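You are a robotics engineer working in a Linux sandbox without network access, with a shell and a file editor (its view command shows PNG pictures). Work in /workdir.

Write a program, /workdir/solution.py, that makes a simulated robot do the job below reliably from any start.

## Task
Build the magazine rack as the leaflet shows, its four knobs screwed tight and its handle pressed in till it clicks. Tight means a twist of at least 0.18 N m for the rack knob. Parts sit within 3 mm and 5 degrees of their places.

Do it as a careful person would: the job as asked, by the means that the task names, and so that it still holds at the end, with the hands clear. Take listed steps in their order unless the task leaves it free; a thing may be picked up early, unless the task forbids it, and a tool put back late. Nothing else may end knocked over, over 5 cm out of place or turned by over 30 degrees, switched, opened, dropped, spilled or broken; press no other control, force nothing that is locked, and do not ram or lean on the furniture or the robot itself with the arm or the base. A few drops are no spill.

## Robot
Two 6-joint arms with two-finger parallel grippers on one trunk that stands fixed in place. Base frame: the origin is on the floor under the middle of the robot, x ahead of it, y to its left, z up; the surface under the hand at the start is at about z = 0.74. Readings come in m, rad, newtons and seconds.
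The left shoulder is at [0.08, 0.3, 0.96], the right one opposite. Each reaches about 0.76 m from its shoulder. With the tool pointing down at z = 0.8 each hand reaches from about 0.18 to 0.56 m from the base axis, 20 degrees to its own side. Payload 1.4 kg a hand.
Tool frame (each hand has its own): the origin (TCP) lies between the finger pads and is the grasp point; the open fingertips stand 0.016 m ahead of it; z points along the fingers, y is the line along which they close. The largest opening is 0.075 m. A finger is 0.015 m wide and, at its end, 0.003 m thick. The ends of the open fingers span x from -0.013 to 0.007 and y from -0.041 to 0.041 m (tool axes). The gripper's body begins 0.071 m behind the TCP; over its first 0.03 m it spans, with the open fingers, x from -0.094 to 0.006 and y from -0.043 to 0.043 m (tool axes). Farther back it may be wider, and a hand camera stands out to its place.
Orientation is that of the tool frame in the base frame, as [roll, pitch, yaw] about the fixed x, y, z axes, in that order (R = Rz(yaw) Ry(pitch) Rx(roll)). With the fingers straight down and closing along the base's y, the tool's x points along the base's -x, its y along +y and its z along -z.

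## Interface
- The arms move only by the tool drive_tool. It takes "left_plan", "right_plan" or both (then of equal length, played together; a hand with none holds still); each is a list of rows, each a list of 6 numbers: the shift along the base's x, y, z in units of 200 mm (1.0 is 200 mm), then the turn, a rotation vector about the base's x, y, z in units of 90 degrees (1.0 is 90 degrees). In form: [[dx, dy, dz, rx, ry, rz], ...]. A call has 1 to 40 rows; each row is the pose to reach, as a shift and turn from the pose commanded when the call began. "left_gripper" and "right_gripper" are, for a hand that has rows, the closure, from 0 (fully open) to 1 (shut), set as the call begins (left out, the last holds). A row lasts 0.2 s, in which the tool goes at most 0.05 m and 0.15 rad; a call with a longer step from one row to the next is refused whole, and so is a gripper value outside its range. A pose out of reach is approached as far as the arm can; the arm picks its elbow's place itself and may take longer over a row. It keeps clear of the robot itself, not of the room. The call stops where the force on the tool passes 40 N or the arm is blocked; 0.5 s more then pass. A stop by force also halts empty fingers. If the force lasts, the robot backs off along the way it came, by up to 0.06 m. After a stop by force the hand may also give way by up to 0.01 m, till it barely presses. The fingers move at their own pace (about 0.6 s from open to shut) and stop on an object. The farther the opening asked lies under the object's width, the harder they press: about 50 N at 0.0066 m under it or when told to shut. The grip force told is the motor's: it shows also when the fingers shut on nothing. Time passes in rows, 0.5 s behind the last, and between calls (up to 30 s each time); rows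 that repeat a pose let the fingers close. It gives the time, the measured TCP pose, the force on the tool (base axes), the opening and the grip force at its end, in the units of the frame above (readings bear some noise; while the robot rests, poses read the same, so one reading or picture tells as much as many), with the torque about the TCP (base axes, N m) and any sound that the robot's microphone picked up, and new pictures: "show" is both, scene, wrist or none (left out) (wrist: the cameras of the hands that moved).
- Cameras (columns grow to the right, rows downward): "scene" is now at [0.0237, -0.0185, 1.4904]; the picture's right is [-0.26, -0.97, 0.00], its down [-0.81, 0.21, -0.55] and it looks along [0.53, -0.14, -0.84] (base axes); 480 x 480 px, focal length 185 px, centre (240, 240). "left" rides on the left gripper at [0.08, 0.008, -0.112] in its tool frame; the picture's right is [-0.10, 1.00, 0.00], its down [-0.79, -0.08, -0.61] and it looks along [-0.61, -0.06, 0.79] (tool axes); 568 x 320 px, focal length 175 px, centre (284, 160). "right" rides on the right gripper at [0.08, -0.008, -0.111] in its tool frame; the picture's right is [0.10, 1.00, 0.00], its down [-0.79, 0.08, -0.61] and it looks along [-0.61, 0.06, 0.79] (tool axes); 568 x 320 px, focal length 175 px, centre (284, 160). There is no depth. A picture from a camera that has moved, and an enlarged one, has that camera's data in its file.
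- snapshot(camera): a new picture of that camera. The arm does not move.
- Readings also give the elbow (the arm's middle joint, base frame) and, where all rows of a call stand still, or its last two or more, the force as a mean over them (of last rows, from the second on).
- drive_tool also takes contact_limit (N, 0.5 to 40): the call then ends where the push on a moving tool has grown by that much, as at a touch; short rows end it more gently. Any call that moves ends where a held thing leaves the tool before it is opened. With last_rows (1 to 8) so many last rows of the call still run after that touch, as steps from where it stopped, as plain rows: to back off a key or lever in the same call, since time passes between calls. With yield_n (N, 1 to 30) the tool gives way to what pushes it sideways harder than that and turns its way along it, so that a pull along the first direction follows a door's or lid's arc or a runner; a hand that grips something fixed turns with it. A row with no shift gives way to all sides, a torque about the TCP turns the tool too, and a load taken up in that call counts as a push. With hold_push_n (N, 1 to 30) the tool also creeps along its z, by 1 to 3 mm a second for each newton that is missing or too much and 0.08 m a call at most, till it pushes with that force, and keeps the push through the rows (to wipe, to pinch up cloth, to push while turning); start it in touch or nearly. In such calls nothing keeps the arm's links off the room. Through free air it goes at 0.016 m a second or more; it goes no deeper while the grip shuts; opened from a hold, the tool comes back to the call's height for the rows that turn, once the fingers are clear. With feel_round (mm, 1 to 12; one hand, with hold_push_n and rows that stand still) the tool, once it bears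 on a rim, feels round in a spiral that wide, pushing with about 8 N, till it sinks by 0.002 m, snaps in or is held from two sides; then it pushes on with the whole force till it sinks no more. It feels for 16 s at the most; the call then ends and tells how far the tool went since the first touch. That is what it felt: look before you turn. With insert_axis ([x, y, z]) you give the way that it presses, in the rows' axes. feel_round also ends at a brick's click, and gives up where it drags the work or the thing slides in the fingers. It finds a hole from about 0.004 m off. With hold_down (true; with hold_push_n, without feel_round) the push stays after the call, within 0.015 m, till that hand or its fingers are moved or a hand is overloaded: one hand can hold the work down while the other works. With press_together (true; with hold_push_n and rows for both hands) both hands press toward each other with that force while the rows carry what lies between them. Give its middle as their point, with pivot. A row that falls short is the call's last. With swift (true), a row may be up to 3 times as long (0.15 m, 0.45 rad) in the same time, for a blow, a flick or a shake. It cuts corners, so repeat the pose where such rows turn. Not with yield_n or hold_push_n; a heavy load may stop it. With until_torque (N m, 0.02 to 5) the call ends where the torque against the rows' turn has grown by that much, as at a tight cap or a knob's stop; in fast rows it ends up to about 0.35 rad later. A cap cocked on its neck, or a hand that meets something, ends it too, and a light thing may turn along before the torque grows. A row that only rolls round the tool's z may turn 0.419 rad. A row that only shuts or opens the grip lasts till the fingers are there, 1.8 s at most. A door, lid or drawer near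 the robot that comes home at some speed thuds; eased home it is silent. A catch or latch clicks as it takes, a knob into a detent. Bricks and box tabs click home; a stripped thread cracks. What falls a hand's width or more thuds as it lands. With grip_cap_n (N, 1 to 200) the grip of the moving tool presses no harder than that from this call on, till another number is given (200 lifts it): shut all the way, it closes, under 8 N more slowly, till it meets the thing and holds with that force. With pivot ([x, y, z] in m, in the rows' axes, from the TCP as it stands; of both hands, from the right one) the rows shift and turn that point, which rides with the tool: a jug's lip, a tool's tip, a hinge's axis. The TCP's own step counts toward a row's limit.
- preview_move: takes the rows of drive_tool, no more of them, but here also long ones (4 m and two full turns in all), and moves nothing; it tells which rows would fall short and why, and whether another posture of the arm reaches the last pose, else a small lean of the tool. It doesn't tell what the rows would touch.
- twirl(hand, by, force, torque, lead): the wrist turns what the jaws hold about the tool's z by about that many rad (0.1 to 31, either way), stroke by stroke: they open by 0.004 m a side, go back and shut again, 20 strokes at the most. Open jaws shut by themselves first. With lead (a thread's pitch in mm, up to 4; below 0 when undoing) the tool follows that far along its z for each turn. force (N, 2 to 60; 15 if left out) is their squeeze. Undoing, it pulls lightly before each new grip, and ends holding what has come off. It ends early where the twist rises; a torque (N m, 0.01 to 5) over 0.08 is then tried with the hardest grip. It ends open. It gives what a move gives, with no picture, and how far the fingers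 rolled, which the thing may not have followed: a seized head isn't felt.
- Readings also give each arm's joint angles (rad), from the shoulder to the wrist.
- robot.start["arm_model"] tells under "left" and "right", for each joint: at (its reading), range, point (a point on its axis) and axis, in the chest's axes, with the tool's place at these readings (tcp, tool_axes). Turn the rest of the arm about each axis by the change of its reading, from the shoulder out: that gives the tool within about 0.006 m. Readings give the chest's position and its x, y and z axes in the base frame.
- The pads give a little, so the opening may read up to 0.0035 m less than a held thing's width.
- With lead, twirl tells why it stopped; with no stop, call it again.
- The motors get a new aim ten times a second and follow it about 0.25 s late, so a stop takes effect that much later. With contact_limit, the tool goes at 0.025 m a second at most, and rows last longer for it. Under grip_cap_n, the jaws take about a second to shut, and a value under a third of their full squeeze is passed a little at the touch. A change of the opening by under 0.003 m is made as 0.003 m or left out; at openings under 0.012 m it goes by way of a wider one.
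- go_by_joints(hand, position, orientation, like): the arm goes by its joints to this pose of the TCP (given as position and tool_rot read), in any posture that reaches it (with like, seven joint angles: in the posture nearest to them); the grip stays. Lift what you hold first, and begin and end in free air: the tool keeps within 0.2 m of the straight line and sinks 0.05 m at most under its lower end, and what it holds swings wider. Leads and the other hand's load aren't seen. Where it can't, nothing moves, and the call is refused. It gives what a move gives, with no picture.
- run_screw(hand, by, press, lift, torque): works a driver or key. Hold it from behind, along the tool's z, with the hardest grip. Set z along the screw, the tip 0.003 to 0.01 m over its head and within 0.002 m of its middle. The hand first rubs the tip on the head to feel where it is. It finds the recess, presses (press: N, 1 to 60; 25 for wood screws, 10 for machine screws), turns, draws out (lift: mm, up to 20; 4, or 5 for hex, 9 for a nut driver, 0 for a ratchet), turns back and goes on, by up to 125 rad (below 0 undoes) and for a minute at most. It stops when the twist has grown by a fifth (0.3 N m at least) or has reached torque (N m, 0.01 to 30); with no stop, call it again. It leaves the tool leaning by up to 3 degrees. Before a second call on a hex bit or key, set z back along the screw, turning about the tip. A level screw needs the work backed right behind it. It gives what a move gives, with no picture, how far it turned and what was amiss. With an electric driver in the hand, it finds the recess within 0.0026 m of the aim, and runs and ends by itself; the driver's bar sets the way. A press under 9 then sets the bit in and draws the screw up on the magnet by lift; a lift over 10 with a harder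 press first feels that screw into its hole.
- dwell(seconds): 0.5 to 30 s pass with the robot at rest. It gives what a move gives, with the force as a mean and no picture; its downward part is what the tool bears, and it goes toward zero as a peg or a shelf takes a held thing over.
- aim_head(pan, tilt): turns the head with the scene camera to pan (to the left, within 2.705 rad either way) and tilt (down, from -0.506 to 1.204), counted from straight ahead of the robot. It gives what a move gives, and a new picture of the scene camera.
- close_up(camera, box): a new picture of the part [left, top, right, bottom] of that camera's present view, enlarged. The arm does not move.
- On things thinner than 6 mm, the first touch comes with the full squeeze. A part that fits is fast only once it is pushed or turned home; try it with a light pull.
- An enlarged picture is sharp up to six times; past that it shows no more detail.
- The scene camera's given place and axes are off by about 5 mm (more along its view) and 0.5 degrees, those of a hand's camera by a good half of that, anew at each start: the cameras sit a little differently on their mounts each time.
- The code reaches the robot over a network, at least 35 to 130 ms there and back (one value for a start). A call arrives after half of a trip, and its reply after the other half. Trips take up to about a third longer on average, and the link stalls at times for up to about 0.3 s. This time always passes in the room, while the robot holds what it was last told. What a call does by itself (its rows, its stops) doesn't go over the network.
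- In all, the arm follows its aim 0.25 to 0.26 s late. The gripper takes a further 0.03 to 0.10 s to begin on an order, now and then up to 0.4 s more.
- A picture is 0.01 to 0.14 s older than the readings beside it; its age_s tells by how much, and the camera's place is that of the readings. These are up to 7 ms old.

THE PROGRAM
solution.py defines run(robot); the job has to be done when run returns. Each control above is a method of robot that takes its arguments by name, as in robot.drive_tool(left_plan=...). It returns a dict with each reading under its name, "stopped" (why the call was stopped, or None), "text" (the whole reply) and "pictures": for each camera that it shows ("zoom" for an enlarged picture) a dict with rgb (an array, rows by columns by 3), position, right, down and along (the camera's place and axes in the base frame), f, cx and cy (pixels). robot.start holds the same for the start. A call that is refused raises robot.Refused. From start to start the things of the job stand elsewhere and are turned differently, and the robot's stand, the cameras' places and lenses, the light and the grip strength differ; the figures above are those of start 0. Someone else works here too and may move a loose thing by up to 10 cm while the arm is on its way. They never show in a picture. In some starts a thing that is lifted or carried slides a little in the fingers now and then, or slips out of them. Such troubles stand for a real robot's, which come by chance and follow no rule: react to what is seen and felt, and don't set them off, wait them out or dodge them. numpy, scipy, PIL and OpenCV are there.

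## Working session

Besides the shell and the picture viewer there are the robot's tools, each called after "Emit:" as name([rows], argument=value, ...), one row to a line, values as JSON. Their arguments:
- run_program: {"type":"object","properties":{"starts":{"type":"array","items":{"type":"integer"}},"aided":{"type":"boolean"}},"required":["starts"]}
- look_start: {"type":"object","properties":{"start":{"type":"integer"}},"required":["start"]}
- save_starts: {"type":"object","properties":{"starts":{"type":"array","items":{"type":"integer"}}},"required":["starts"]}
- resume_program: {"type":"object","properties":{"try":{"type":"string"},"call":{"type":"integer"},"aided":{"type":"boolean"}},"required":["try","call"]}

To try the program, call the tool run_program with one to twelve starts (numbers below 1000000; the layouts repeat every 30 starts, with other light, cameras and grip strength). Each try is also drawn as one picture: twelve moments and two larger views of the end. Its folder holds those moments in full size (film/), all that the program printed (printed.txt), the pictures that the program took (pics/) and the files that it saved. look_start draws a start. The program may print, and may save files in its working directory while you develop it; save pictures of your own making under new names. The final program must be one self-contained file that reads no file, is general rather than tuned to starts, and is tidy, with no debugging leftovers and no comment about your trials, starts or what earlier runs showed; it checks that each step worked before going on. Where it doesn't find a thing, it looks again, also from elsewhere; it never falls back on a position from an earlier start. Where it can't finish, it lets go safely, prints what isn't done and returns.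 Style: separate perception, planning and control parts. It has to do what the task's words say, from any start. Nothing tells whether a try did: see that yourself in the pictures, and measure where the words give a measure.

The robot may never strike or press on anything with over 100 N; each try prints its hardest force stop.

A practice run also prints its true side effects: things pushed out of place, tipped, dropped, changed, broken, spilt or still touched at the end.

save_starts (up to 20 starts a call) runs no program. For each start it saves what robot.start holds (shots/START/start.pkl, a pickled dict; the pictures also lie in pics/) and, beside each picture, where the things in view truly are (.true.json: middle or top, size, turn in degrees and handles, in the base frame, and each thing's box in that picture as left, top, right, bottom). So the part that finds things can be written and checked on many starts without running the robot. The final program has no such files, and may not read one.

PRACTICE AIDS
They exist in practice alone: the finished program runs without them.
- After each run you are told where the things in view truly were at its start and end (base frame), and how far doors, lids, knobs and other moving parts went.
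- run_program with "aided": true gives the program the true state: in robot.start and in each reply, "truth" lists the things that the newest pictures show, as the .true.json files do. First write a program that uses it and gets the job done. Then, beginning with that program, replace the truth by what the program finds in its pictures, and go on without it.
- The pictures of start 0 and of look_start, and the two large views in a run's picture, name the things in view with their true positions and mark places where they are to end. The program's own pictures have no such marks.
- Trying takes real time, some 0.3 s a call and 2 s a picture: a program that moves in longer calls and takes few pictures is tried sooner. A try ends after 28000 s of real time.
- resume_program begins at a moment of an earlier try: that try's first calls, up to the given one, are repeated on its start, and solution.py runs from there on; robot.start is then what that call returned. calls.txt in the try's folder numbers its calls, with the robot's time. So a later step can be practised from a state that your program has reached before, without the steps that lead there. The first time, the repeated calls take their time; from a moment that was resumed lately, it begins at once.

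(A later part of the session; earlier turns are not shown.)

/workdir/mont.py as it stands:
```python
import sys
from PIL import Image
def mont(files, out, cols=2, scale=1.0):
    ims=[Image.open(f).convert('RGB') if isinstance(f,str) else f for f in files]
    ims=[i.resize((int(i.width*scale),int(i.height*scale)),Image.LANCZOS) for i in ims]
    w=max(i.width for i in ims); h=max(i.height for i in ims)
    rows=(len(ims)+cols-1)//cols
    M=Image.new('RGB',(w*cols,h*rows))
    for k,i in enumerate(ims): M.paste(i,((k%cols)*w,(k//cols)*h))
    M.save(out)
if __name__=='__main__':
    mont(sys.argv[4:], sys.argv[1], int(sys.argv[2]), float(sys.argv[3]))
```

View /workdir/pics/m1.png

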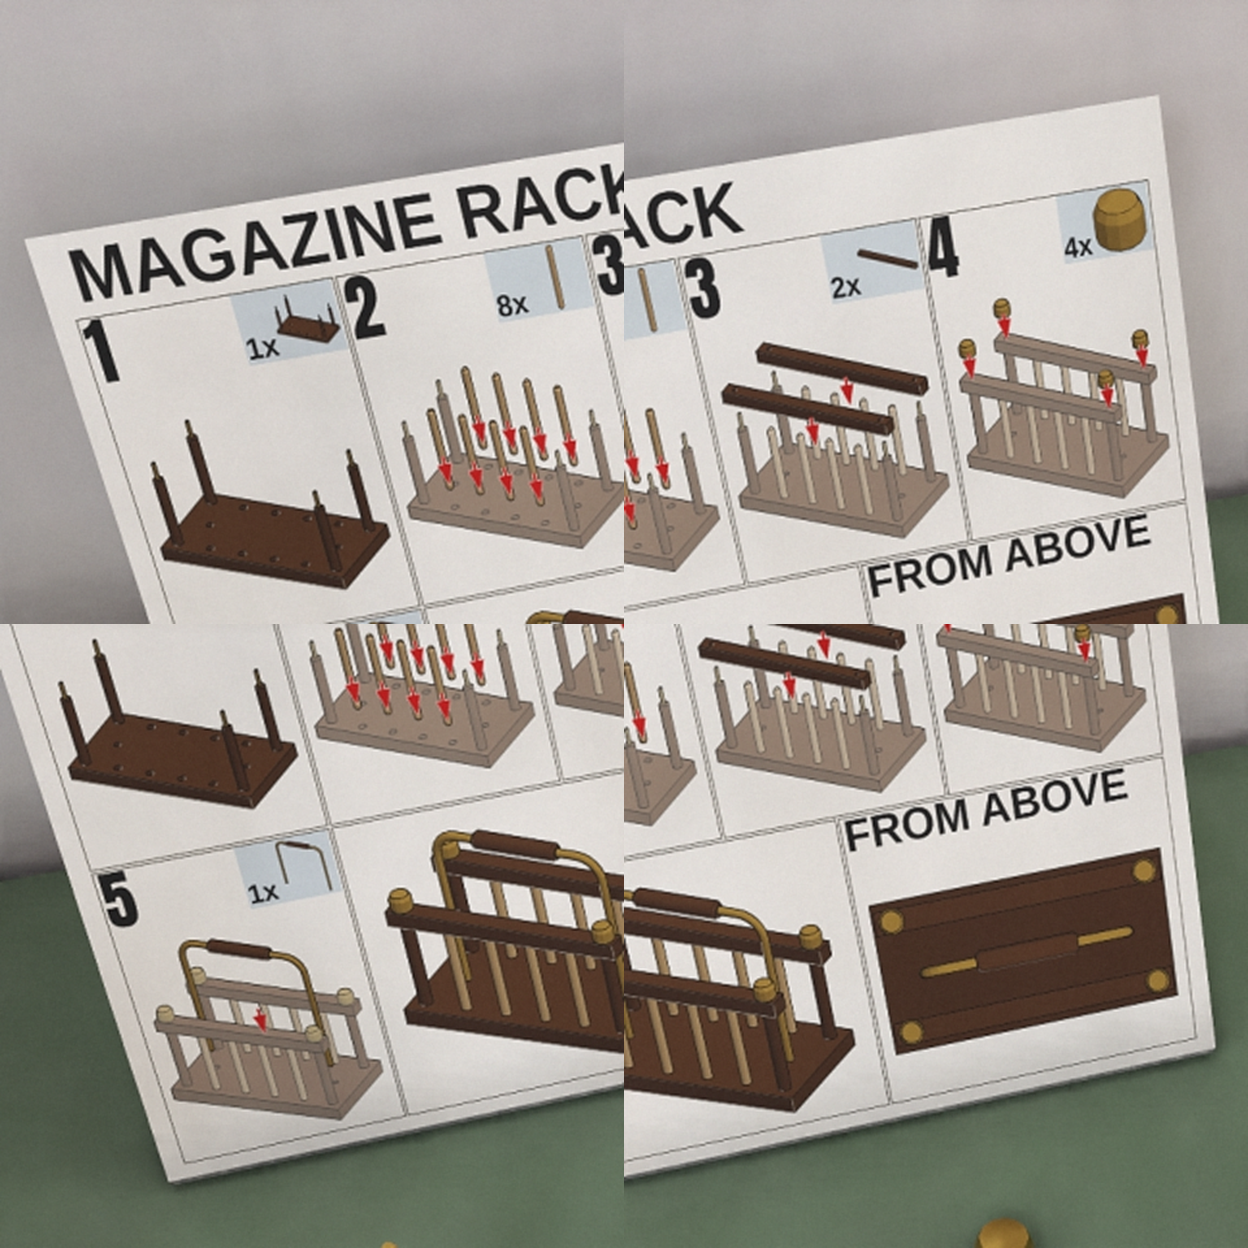

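View /workdir/pics/m2.png

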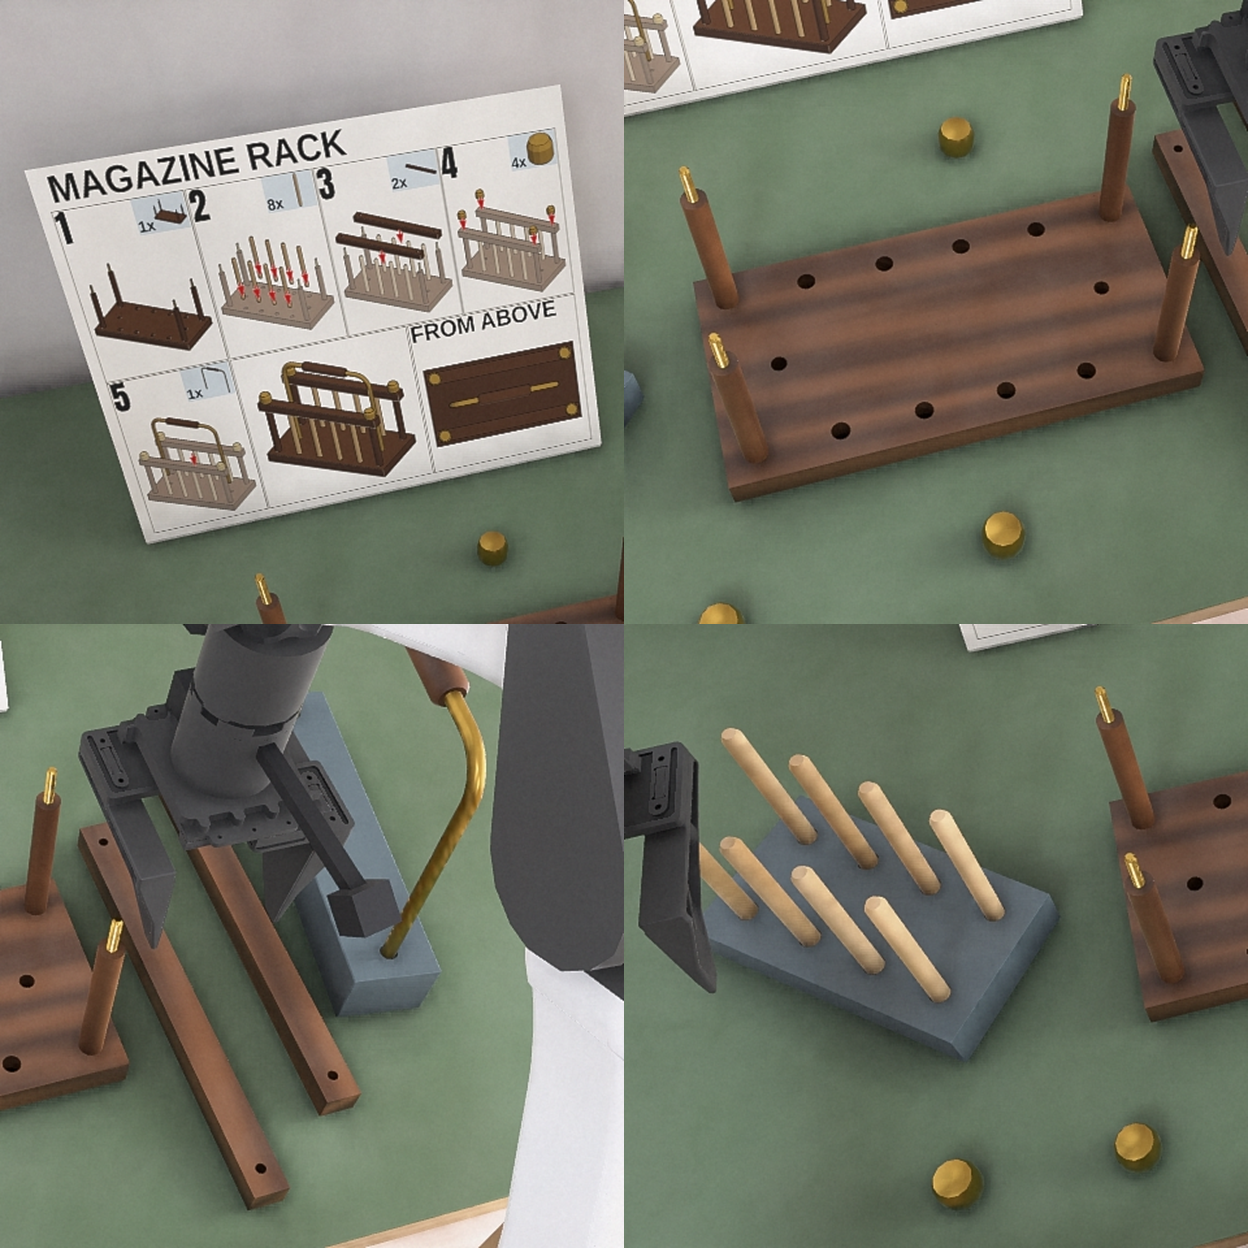

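```bash
cd /workdir && ls shots/1 shots/1/pics; cat > lay.py <<'EOF'
import json, numpy as np, pickle
import cv2
def things(s):
    out=[]
    for c in ('scene','left','right'):
        for t in json.load(open(f'shots/{s}/pics/000_{c}.true.json'))['things']:
            if not any(o['name']==t['name'] and o['centre']==t['centre'] for o in out): out.append(t)
    return out
if __name__=='__main__':
  ims=[]
  for s in range(20):
    T=things(s)
    st=pickle.load(open(f'shots/{s}/start.pkl','rb'))
    print(s, st['chest position'], st['head pan, tilt'], st['left_position'], st['right_position'], st['pictures']['scene']['f'], st['pictures']['left']['f'])
    for n in ('magazine rack base','rack rail','rack handle','rack knob'):
        print('   ',n,[(t['centre'],t['yaw']) if n!='rack knob' else t['centre'][:2] for t in T if t['name']==n], set(tuple(t['size']) for t in T if t['name']==n))
    sp=[t for t in T if t['name']=='spindle']
    print('    sp',len(sp),np.mean([t['centre'] for t in sp],0).round(3),sp[0]['yaw'],sp[0]['size'], [t['name'] for t in T if t['name'] not in('magazine rack base','rack rail','rack handle','rack knob','spindle')])
    im=np.full((260,480,3),255,np.uint8)
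    def P(x,y): return (int(240-y*380),int(330-x*380))
    for t in T:
        c=np.array(t['centre'][:2]);a=np.radians(t['yaw']);R=np.array([[np.cos(a),-np.sin(a)],[np.sin(a),np.cos(a)]])
        pts=[P(*(c+R@(np.array(t['size'][:2])*k/2))) for k in np.array([[1,1],[1,-1],[-1,-1],[-1,1]])]
        col={'magazine rack base':(0,0,128),'rack rail':(0,128,0),'rack handle':(255,0,0),'rack knob':(0,160,220),'spindle':(0,0,0)}.get(t['name'],(255,0,255))
        cv2.polylines(im,[np.array(pts)],True,col,1)
    for y in (.3,-.3): cv2.circle(im,P(.06,y),int(.55*380),(200,200,200),1)
    cv2.putText(im,str(s),(5,20),0,.6,(0,0,0)); cv2.rectangle(im,(0,0),(479,259),(0,0,0))
    ims.append(im)
  cv2.imwrite('pics/lay.png',np.vstack([np.hstack(ims[i:i+4]) for i in range(0,20,4)]))
EOF
python3 lay.py
```

```text
shots/1:
pics
start.pkl

shots/1/pics:
000_left.json
000_left.png
000_left.true.json
000_right.json
000_right.png
000_right.true.json
000_scene.json
000_scene.png
000_scene.true.json
0 [0.0, 0.0001, 0.9599] [-0.26, 0.991] [0.4, 0.2998, 0.8853] [0.3992, -0.2995, 0.8847] 185.3 174.7
    magazine rack base [([0.455, -0.1, 0.823], -90.0)] {(0.31, 0.156, 0.166)}
    rack rail [([0.422, -0.305, 0.75], 1.0), ([0.471, -0.379, 0.75], 0.0)] {(0.304, 0.024, 0.02)}
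    rack handle [([0.509, -0.458, 0.861], -8.0)] {(0.232, 0.022, 0.231)}
    rack knob [[0.304, 0.178], [0.298, 0.074], [0.309, -0.1], [0.619, -0.15]] {(0.027, 0.027, 0.022)}
    sp 8 [0.485 0.211 0.817] -128.0 [0.012, 0.012, 0.14] []
1 [-0.0, 0.0001, 0.9599] [0.002, 1.129] [0.3999, 0.2992, 0.8849] [0.3084, -0.3002, 0.884] 248.6 174.7
    magazine rack base [([0.505, 0.0, 0.823], -90.0)] {(0.31, 0.156, 0.166)}
    rack rail [([0.504, -0.213, 0.75], 7.0), ([0.507, -0.274, 0.75], 1.0)] {(0.304, 0.024, 0.02)}
    rack handle [([0.52, -0.348, 0.861], 1.0)] {(0.232, 0.022, 0.231)}
    rack knob [[0.347, 0.147], [0.386, -0.032], [0.347, -0.099], [0.679, -0.066]] {(0.027, 0.027, 0.022)}
    sp 8 [0.419 0.326 0.817] -53.0 [0.012, 0.012, 0.14] []
2 [-0.0001, -0.0001, 0.9601] [-0.084, 0.993] [0.3277, 0.5351, 0.8859] [0.3995, -0.2998, 0.8843] 186.2 174.7
    magazine rack base [([0.569, 0.012, 0.823], -84.0)] {(0.31, 0.156, 0.166)}
    rack rail [([0.459, -0.191, 0.75], -2.0), ([0.468, -0.271, 0.75], -2.0)] {(0.304, 0.024, 0.02)}
    rack handle [([0.486, -0.381, 0.861], 21.0)] {(0.232, 0.022, 0.231)}
    rack knob [[0.422, -0.098], [0.395, -0.032], [0.336, 0.058], [0.369, -0.098]] {(0.027, 0.027, 0.022)}
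    sp 8 [0.442 0.308 0.817] -122.0 [0.012, 0.012, 0.14] []
3 [-0.0001, 0.0, 0.96] [-0.08, 1.04] [0.3135, 0.552, 0.8866] [0.3997, -0.2992, 0.8847] 217.5 174.7
    magazine rack base [([0.509, -0.018, 0.823], 96.0)] {(0.31, 0.156, 0.166)}
    rack rail [([0.495, -0.215, 0.75], 0.0), ([0.501, -0.314, 0.75], 2.0)] {(0.304, 0.024, 0.02)}
    rack handle [([0.436, -0.385, 0.861], 2.0)] {(0.232, 0.022, 0.231)}
    rack knob [[0.461, 0.183], [0.321, 0.181], [0.365, 0.043], [0.378, -0.058]] {(0.027, 0.027, 0.022)}
    sp 8 [0.523 0.343 0.817] -65.0 [0.012, 0.012, 0.14] []
4 [0.0, -0.0001, 0.9599] [0.005, 0.902] [0.2756, 0.5825, 0.8865] [0.4, -0.2997, 0.8749] 202.9 174.7
    magazine rack base [([0.564, 0.092, 0.823], 17.0)] {(0.31, 0.156, 0.166)}
    rack rail [([0.561, -0.159, 0.75], -10.0), ([0.565, -0.242, 0.75], -2.0)] {(0.304, 0.024, 0.02)}
    rack handle [([0.492, -0.347, 0.862], 16.0)] {(0.232, 0.022, 0.231)}
    rack knob [[0.61, 0.289], [0.359, 0.356], [0.542, -0.088], [0.4, -0.086]] {(0.027, 0.027, 0.022)}
    sp 8 [0.487 0.358 0.817] -67.0 [0.012, 0.012, 0.14] []
5 [0.0, 0.0001, 0.96] [-0.054, 1.112] [0.4004, 0.3009, 0.8855] [0.3083, -0.299, 0.8842] 240.3 174.7
    magazine rack base [([0.539, 0.0, 0.823], 79.0)] {(0.31, 0.156, 0.166)}
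    rack rail [([0.502, -0.211, 0.75], -1.0), ([0.409, -0.28, 0.75], 6.0)] {(0.304, 0.024, 0.02)}
    rack handle [([0.576, -0.382, 0.861], -10.0)] {(0.232, 0.022, 0.231)}
    rack knob [[0.37, 0.161], [0.278, -0.129], [0.319, 0.165], [0.389, -0.151]] {(0.027, 0.027, 0.022)}
    sp 7 [0.478 0.326 0.817] -121.0 [0.012, 0.012, 0.14] ['spindle holder']
6 [-0.0, -0.0, 0.96] [0.002, 1.002] [0.2725, 0.5841, 0.8858] [0.3082, -0.2998, 0.8843] 219.3 174.7
    magazine rack base [([0.483, 0.046, 0.823], -69.0)] {(0.31, 0.156, 0.166)}
    rack rail [([0.413, -0.166, 0.75], -3.0), ([0.453, -0.219, 0.75], 0.0)] {(0.304, 0.024, 0.02)}
    rack handle [([0.459, -0.345, 0.861], 27.0)] {(0.232, 0.022, 0.231)}
    rack knob [[0.299, 0.282], [0.284, 0.346], [0.313, -0.018], [0.285, 0.181]] {(0.027, 0.027, 0.022)}
    sp 8 [0.446 0.376 0.817] -76.0 [0.012, 0.012, 0.14] []
7 [-0.0002, -0.0001, 0.96] [-0.208, 1.096] [0.4, 0.3014, 0.8854] [0.4001, -0.3008, 0.8848] 191.6 174.7
    magazine rack base [([0.495, -0.099, 0.823], -103.0)] {(0.31, 0.156, 0.166)}
    rack rail [([0.55, -0.333, 0.75], 1.0), ([0.428, -0.385, 0.75], -2.0)] {(0.304, 0.024, 0.02)}
    rack handle [([0.534, -0.458, 0.861], -5.0)] {(0.232, 0.022, 0.231)}
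    rack knob [[0.33, 0.076], [0.297, 0.176], [0.284, -0.021], [0.342, -0.023]] {(0.027, 0.027, 0.022)}
    sp 8 [0.468 0.225 0.817] -59.0 [0.012, 0.012, 0.14] []
8 [0.0, 0.0001, 0.96] [-0.157, 0.923] [0.4001, 0.301, 0.8845] [0.3996, -0.2993, 0.8845] 231.9 174.7
    magazine rack base [([0.591, -0.08, 0.823], -96.0)] {(0.31, 0.156, 0.166)}
    rack rail [([0.551, -0.323, 0.75], 174.0), ([0.563, -0.384, 0.75], 1.0)] {(0.304, 0.024, 0.02)}
    rack handle [([0.563, -0.493, 0.861], 16.0)] {(0.232, 0.022, 0.231)}
    rack knob [[0.375, -0.248], [0.45, -0.209], [0.397, -0.017], [0.414, -0.15]] {(0.027, 0.027, 0.022)}
    sp 8 [0.526 0.236 0.817] -117.0 [0.012, 0.012, 0.14] []
9 [0.0001, -0.0, 0.9599] [-0.014, 0.84] [0.2916, 0.5705, 0.8853] [0.3904, -0.2204, 0.8846] 210.9 174.7
    magazine rack base [([0.549, 0.044, 0.823], -89.0)] {(0.31, 0.156, 0.166)}
    rack rail [([0.459, -0.164, 0.75], 8.0), ([0.464, -0.237, 0.75], -4.0)] {(0.304, 0.024, 0.02)}
    rack handle [([0.496, -0.352, 0.861], -2.0)] {(0.232, 0.022, 0.231)}
    rack knob [[0.394, 0.21], [0.523, 0.239], [0.388, 0.11], [0.362, 0.013]] {(0.027, 0.027, 0.022)}
    sp 8 [0.533 0.38  0.817] -87.0 [0.012, 0.012, 0.14] []
10 [-0.0001, 0.0001, 0.96] [-0.019, 0.937] [0.2929, 0.5678, 0.8853] [0.3085, -0.3009, 0.8842] 211.8 174.7
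    magazine rack base [([0.466, 0.05, 0.823], -88.0)] {(0.31, 0.156, 0.166)}
    rack rail [([0.474, -0.183, 0.75], -180.0), ([0.435, -0.245, 0.75], -1.0)] {(0.304, 0.024, 0.02)}
    rack handle [([0.546, -0.35, 0.861], -16.0)] {(0.232, 0.022, 0.231)}
    rack knob [[0.317, 0.346], [0.328, 0.167], [0.275, -0.165], [0.306, 0.084]] {(0.027, 0.027, 0.022)}
    sp 8 [0.475 0.37  0.817] -115.0 [0.012, 0.012, 0.14] []
11 [0.0, -0.0, 0.9601] [-0.148, 0.916] [0.3993, 0.2992, 0.8853] [0.3993, -0.3008, 0.8846] 212.4 174.7
    magazine rack base [([0.589, -0.033, 0.823], -92.0)] {(0.31, 0.156, 0.166)}
    rack rail [([0.49, -0.247, 0.75], -5.0), ([0.513, -0.365, 0.75], -3.0)] {(0.304, 0.024, 0.02)}
    rack handle [([0.518, -0.442, 0.861], 1.0)] {(0.232, 0.022, 0.231)}
    rack knob [[0.404, -0.106], [0.464, 0.153], [0.349, -0.023], [0.371, 0.041]] {(0.027, 0.027, 0.022)}
    sp 8 [0.492 0.281 0.817] -88.0 [0.012, 0.012, 0.14] []
12 [-0.0, -0.0002, 0.9598] [-0.169, 1.033] [0.3999, 0.2995, 0.8855] [0.4002, -0.3008, 0.8844] 188.4 174.7
    magazine rack base [([0.571, -0.061, 0.823], -108.0)] {(0.31, 0.156, 0.166)}
    rack rail [([0.492, -0.264, 0.75], 2.0), ([0.533, -0.333, 0.75], 1.0)] {(0.304, 0.024, 0.02)}
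    rack handle [([0.59, -0.421, 0.861], 12.0)] {(0.232, 0.022, 0.231)}
    rack knob [[0.392, 0.044], [0.327, 0.002], [0.316, 0.125], [0.39, -0.139]] {(0.027, 0.027, 0.022)}
    sp 8 [0.482 0.253 0.817] -115.0 [0.012, 0.012, 0.14] []
13 [-0.0001, -0.0001, 0.96] [-0.119, 1.054] [0.3084, 0.5561, 0.8867] [0.4002, -0.3016, 0.8844] 179.0 174.7
    magazine rack base [([0.552, -0.007, 0.823], -85.0)] {(0.31, 0.156, 0.166)}
    rack rail [([0.457, -0.214, 0.75], -1.0), ([0.528, -0.295, 0.75], 172.0)] {(0.304, 0.024, 0.02)}
    rack handle [([0.503, -0.409, 0.861], -13.0)] {(0.232, 0.022, 0.231)}
    rack knob [[0.319, 0.032], [0.384, 0.359], [0.339, -0.106], [0.428, 0.065]] {(0.027, 0.027, 0.022)}
    sp 8 [0.485 0.291 0.817] -88.0 [0.012, 0.012, 0.14] []
14 [-0.0001, -0.0, 0.96] [-0.194, 1.098] [0.3574, 0.4985, 0.8896] [0.3996, -0.301, 0.8847] 201.4 174.7
    magazine rack base [([0.525, -0.063, 0.823], -94.0)] {(0.31, 0.156, 0.166)}
    rack rail [([0.466, -0.278, 0.75], -2.0), ([0.495, -0.327, 0.75], 0.0)] {(0.304, 0.024, 0.02)}
    rack handle [([0.507, -0.457, 0.861], 34.0)] {(0.232, 0.022, 0.231)}
    rack knob [[0.578, 0.133], [0.38, -0.156], [0.396, -0.1], [0.333, -0.211]] {(0.027, 0.027, 0.022)}
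    sp 8 [0.482 0.284 0.817] -96.0 [0.012, 0.012, 0.14] []
15 [0.0001, 0.0, 0.96] [-0.031, 1.028] [0.2958, 0.5665, 0.886] [0.3993, -0.2986, 0.8841] 186.6 174.7
    magazine rack base [([0.529, 0.069, 0.823], 172.0)] {(0.31, 0.156, 0.166)}
    rack rail [([0.46, -0.221, 0.75], 0.0), ([0.482, -0.271, 0.75], -3.0)] {(0.304, 0.024, 0.02)}
    rack handle [([0.457, -0.37, 0.862], -11.0)] {(0.232, 0.022, 0.231)}
    rack knob [[0.325, 0.31], [0.327, 0.211], [0.523, -0.07], [0.598, -0.098]] {(0.027, 0.027, 0.022)}
    sp 8 [0.442 0.34  0.817] -87.0 [0.012, 0.012, 0.14] []
16 [0.0, -0.0, 0.96] [-0.108, 0.911] [0.3994, 0.3007, 0.8847] [0.3085, -0.2994, 0.8842] 227.4 174.7
    magazine rack base [([0.499, 0.007, 0.823], 173.0)] {(0.31, 0.156, 0.166)}
    rack rail [([0.561, -0.232, 0.75], 0.0), ([0.473, -0.289, 0.75], 5.0)] {(0.304, 0.024, 0.02)}
    rack handle [([0.525, -0.38, 0.861], -9.0)] {(0.232, 0.022, 0.231)}
    rack knob [[0.338, 0.27], [0.39, 0.212], [0.43, -0.151], [0.393, 0.163]] {(0.027, 0.027, 0.022)}
    sp 8 [0.497 0.242 0.817] -102.0 [0.012, 0.012, 0.14] []
17 [0.0001, 0.0, 0.96] [-0.049, 1.091] [0.321, 0.5439, 0.8861] [0.3994, -0.299, 0.8845] 234.7 174.7
    magazine rack base [([0.535, -0.026, 0.823], -85.0)] {(0.31, 0.156, 0.166)}
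    rack rail [([0.504, -0.231, 0.75], 3.0), ([0.495, -0.277, 0.75], 0.0)] {(0.304, 0.024, 0.02)}
    rack handle [([0.443, -0.381, 0.861], -8.0)] {(0.232, 0.022, 0.231)}
    rack knob [[0.539, 0.204], [0.343, 0.107], [0.413, 0.184], [0.38, -0.099]] {(0.027, 0.027, 0.022)}
    sp 8 [0.491 0.346 0.817] -113.0 [0.012, 0.012, 0.14] []
18 [-0.0, 0.0001, 0.9599] [-0.183, 1.004] [0.3972, 0.3001, 0.8867] [0.4001, -0.2989, 0.8844] 244.0 174.7
    magazine rack base [([0.485, -0.064, 0.823], -93.0)] {(0.31, 0.156, 0.166)}
    rack rail [([0.497, -0.284, 0.75], -1.0), ([0.446, -0.354, 0.75], 1.0)] {(0.304, 0.024, 0.02)}
    rack handle [([0.429, -0.457, 0.861], -20.0)] {(0.232, 0.022, 0.231)}
    rack knob [[0.348, 0.129], [0.326, 0.045], [0.339, -0.06], [0.309, -0.134]] {(0.027, 0.027, 0.022)}
    sp 8 [0.393 0.293 0.817] -79.0 [0.012, 0.012, 0.14] []
19 [0.0001, -0.0, 0.96] [-0.141, 1.089] [0.308, 0.3012, 0.8848] [0.3998, -0.2995, 0.8843] 224.7 174.7
    magazine rack base [([0.485, 0.016, 0.823], -99.0)] {(0.31, 0.156, 0.166)}
    rack rail [([0.542, -0.21, 0.75], -180.0), ([0.558, -0.264, 0.75], -2.0)] {(0.304, 0.024, 0.02)}
    rack handle [([0.439, -0.395, 0.861], -28.0)] {(0.232, 0.022, 0.231)}
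    rack knob [[0.328, 0.151], [0.334, 0.064], [0.334, 0.235], [0.339, -0.179]] {(0.027, 0.027, 0.022)}
    sp 7 [0.46  0.311 0.817] -68.0 [0.012, 0.012, 0.14] ['handle holder']
```

View /workdir/pics/lay.png

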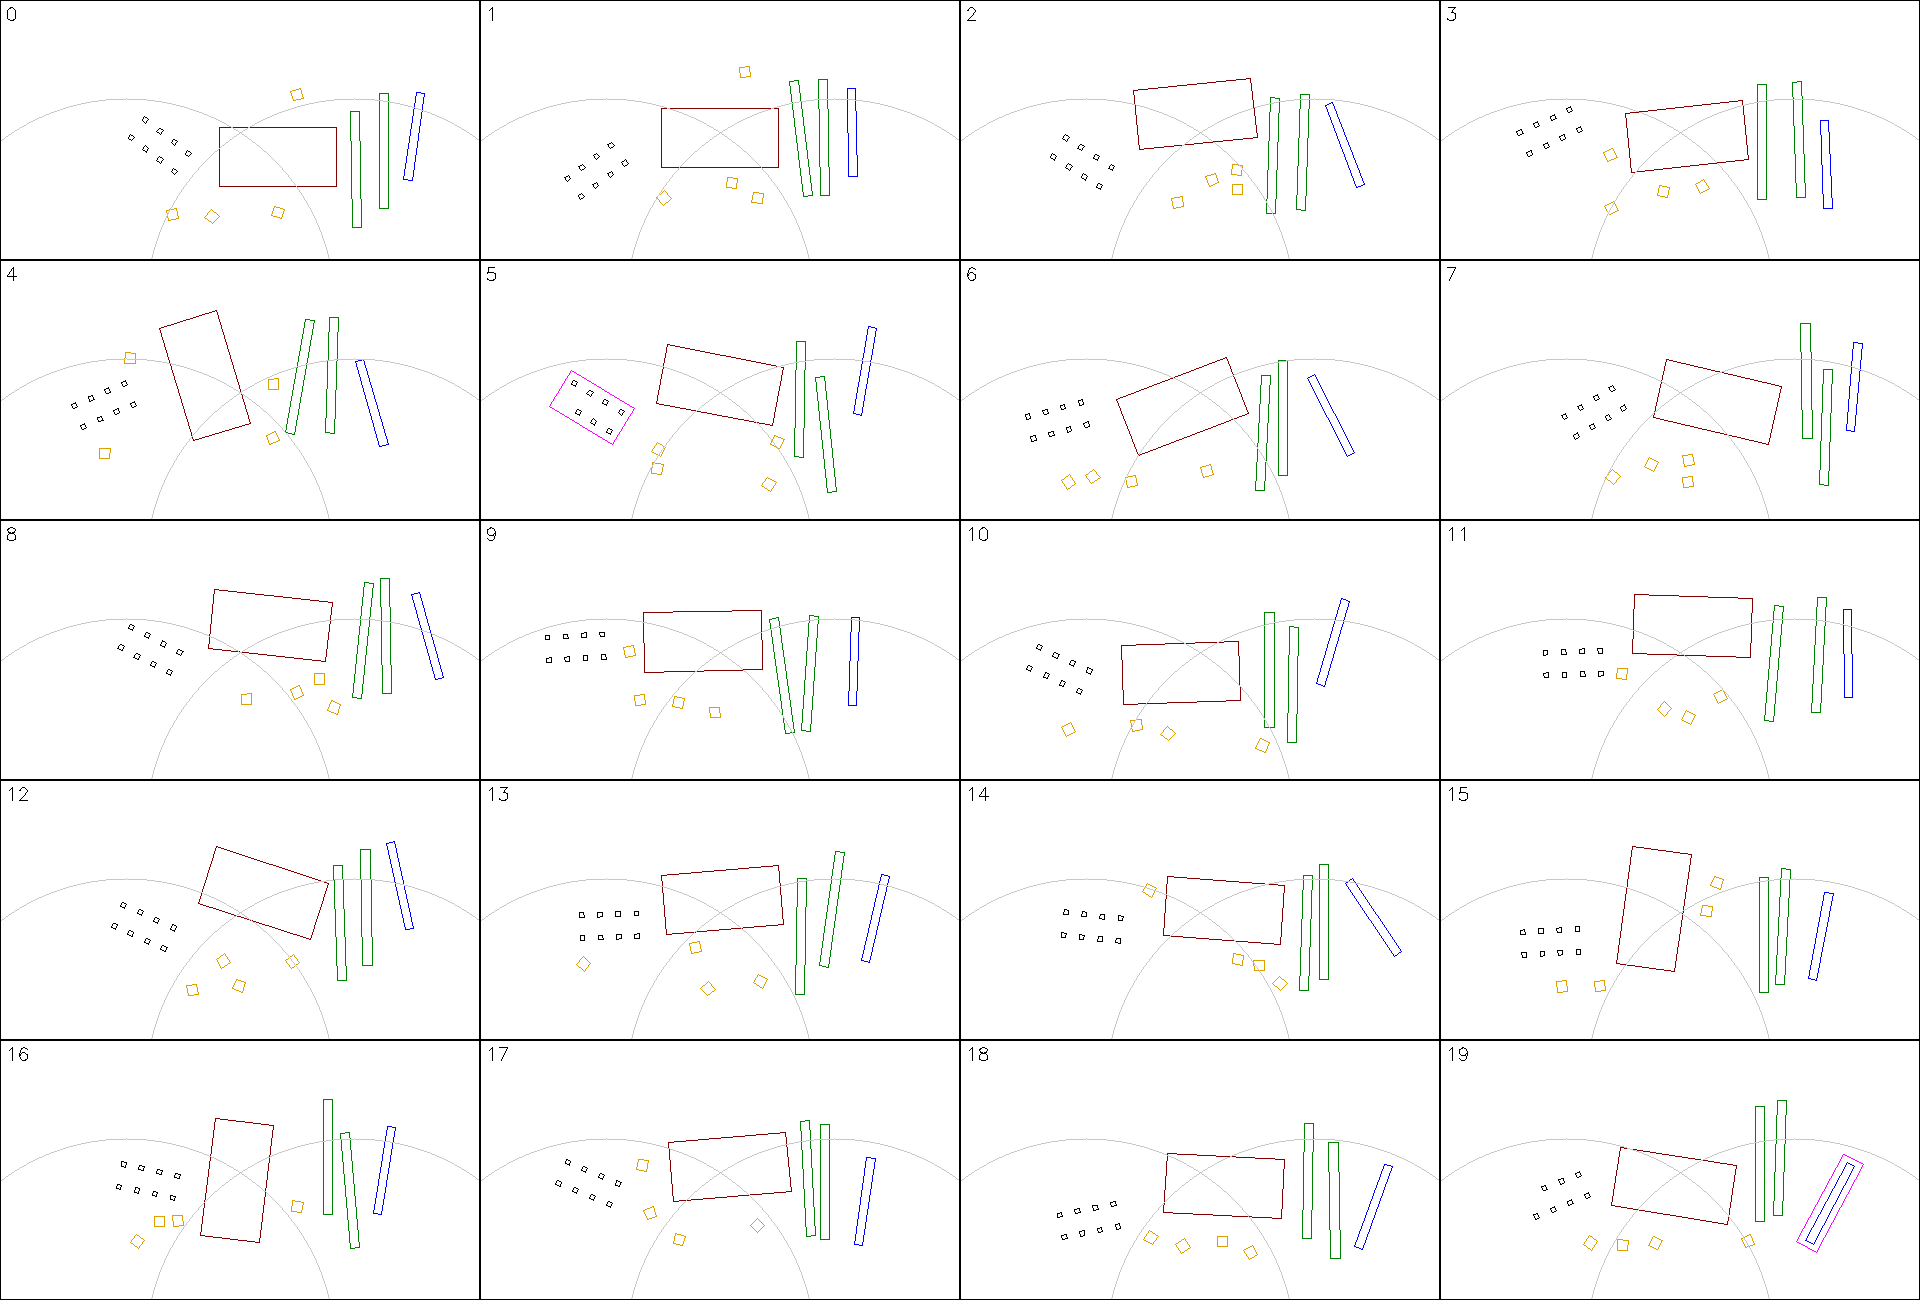

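```bash
cd /workdir && python3 - <<'EOF'
import pickle
from PIL import Image
from mont import mont
ims=[]
for s in range(20):
    st=pickle.load(open(f'shots/{s}/start.pkl','rb'))
    ims.append(Image.fromarray(st['pictures']['scene']['rgb'][110:340,90:390]))
mont(ims,'pics/m1.png',5,1.3)
EOF
grep -o '{"name": "[a-z]* holder[^}]*}' shots/*/pics/*.true.json
cat > kin.py <<'EOF'
import numpy as np, pickle
from scipy.spatial.transform import Rotation as Ro
from scipy.optimize import least_squares
st=pickle.load(open('/workdir/shots/0/start.pkl','rb'))
AM=st['arm_model']
def fk(h,q):
    m=AM[h]; R=np.eye(3); t=np.zeros(3)
    for i in range(7):
        a=np.array(m['axis'][i]); 
        if not a.any(): continue
        a=a/np.linalg.norm(a); p=np.array(m['point'][i])
        Ri=Ro.from_rotvec(a*(q[i]-m['at'][i])).as_matrix()
        t=t+R@(p-Ri@p); R=R@Ri
    return R@np.array(m['tcp'])+t+[0,0,.96], R@np.array(m['tool_axes']).T
if __name__=='__main__':
    for s in (2,3,4,9):
        st=pickle.load(open(f'shots/{s}/start.pkl','rb'))
        for h in ('left','right'):
            p,R=fk(h,st[h+'_joint angles']); print(p.round(4),st[h+'_position'],Ro.from_matrix(R).as_euler('xyz').round(3),st[h+'_tool_rot'],st[h+'_joint angles'])
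    m=AM['left']; P=np.array(m['point']); print(np.linalg.norm(P[3]-P[1]),np.linalg.norm(P[4]-P[3]),P[5]-P[4],P[6]-P[4],np.array(m['tcp'])-P[6])
EOF
python3 kin.py
```

```text
shots/19/pics/000_left.true.json:{"name": "handle holder", "centre": [0.439, -0.395, 0.763], "size": [0.26, 0.06, 0.046], "yaw": -28.0, "tilt": 0, "foot_top_z": [0.74, 0.786]}
shots/19/pics/000_right.true.json:{"name": "handle holder", "centre": [0.439, -0.395, 0.763], "size": [0.26, 0.06, 0.046], "yaw": -28.0, "tilt": 0, "foot_top_z": [0.74, 0.786], "box": [158, 0, 284, 182]}
shots/19/pics/000_scene.true.json:{"name": "handle holder", "centre": [0.439, -0.395, 0.763], "size": [0.26, 0.06, 0.046], "yaw": -28.0, "tilt": 0, "foot_top_z": [0.74, 0.786], "box": [312, 190, 343, 251]}
shots/5/pics/000_left.true.json:{"name": "spindle holder", "centre": [0.48, 0.337, 0.756], "size": [0.194, 0.11, 0.032], "yaw": -121.0, "tilt": 0, "foot_top_z": [0.74, 0.772], "box": [242, 90, 377, 197]}
shots/5/pics/000_right.true.json:{"name": "spindle holder", "centre": [0.48, 0.337, 0.756], "size": [0.194, 0.11, 0.032], "yaw": -121.0, "tilt": 0, "foot_top_z": [0.74, 0.772], "box": [496, 163, 568, 231]}
shots/5/pics/000_scene.true.json:{"name": "spindle holder", "centre": [0.48, 0.337, 0.756], "size": [0.194, 0.11, 0.032], "yaw": -121.0, "tilt": 0, "foot_top_z": [0.74, 0.772], "box": [103, 197, 168, 243]}
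[0.3281 0.5352 0.8861] [0.3277, 0.5351, 0.8859] [-3.141  0.005 -3.136] [-3.14, 0.003, -3.136] [-0.648, 0.499, 0.0, 1.573, 1.066, 1.567, -0.642]
[ 0.3993 -0.3     0.8844] [0.3995, -0.2998, 0.8843] [ 3.137  0.004 -3.141] [3.137, 0.003, -3.139] [-0.002, 0.473, 0.0, 1.62, 1.045, 1.566, -0.003]
[0.3132 0.5521 0.8867] [0.3135, 0.552, 0.8866] [ 3.129e+00  1.000e-03 -3.137e+00] [3.13, 0.002, -3.136] [-0.7, 0.49, 0.0, 1.585, 1.058, 1.58, -0.695]
[ 0.3999 -0.2987  0.8848] [0.3997, -0.2992, 0.8847] [ 3.137  0.006 -3.135] [3.136, 0.005, -3.134] [0.002, 0.473, 0.0, 1.618, 1.045, 1.566, -0.005]
[0.2756 0.5824 0.8861] [0.2756, 0.5825, 0.8865] [ 3.129e+00 -1.000e-03 -3.137e+00] [3.129, 0.0, -3.136] [-0.824, 0.468, 0.0, 1.621, 1.044, 1.58, -0.819]
[ 0.3996 -0.2994  0.8747] [0.4, -0.2997, 0.8749] [ 3.137  0.004 -3.137] [3.136, 0.005, -3.136] [0.0, 0.485, 0.0, 1.642, 1.011, 1.566, -0.005]
[0.2909 0.5702 0.8847] [0.2916, 0.5705, 0.8853] [ 3.136e+00 -2.000e-03 -3.137e+00] [3.135, 0.0, -3.136] [-0.775, 0.482, 0.0, 1.606, 1.051, 1.576, -0.77]
[ 0.3902 -0.2205  0.8849] [0.3904, -0.2204, 0.8846] [ 3.135  0.006 -3.136] [3.136, 0.007, -3.136] [0.208, 0.466, 0.0, 1.628, 1.04, 1.566, 0.202]
0.26404365169418487 0.2522077516651699 [ 0.0399  0.     -0.0738] [ 0.0006 -0.0002 -0.1093] [-0.0432 -0.0004 -0.1313]
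```

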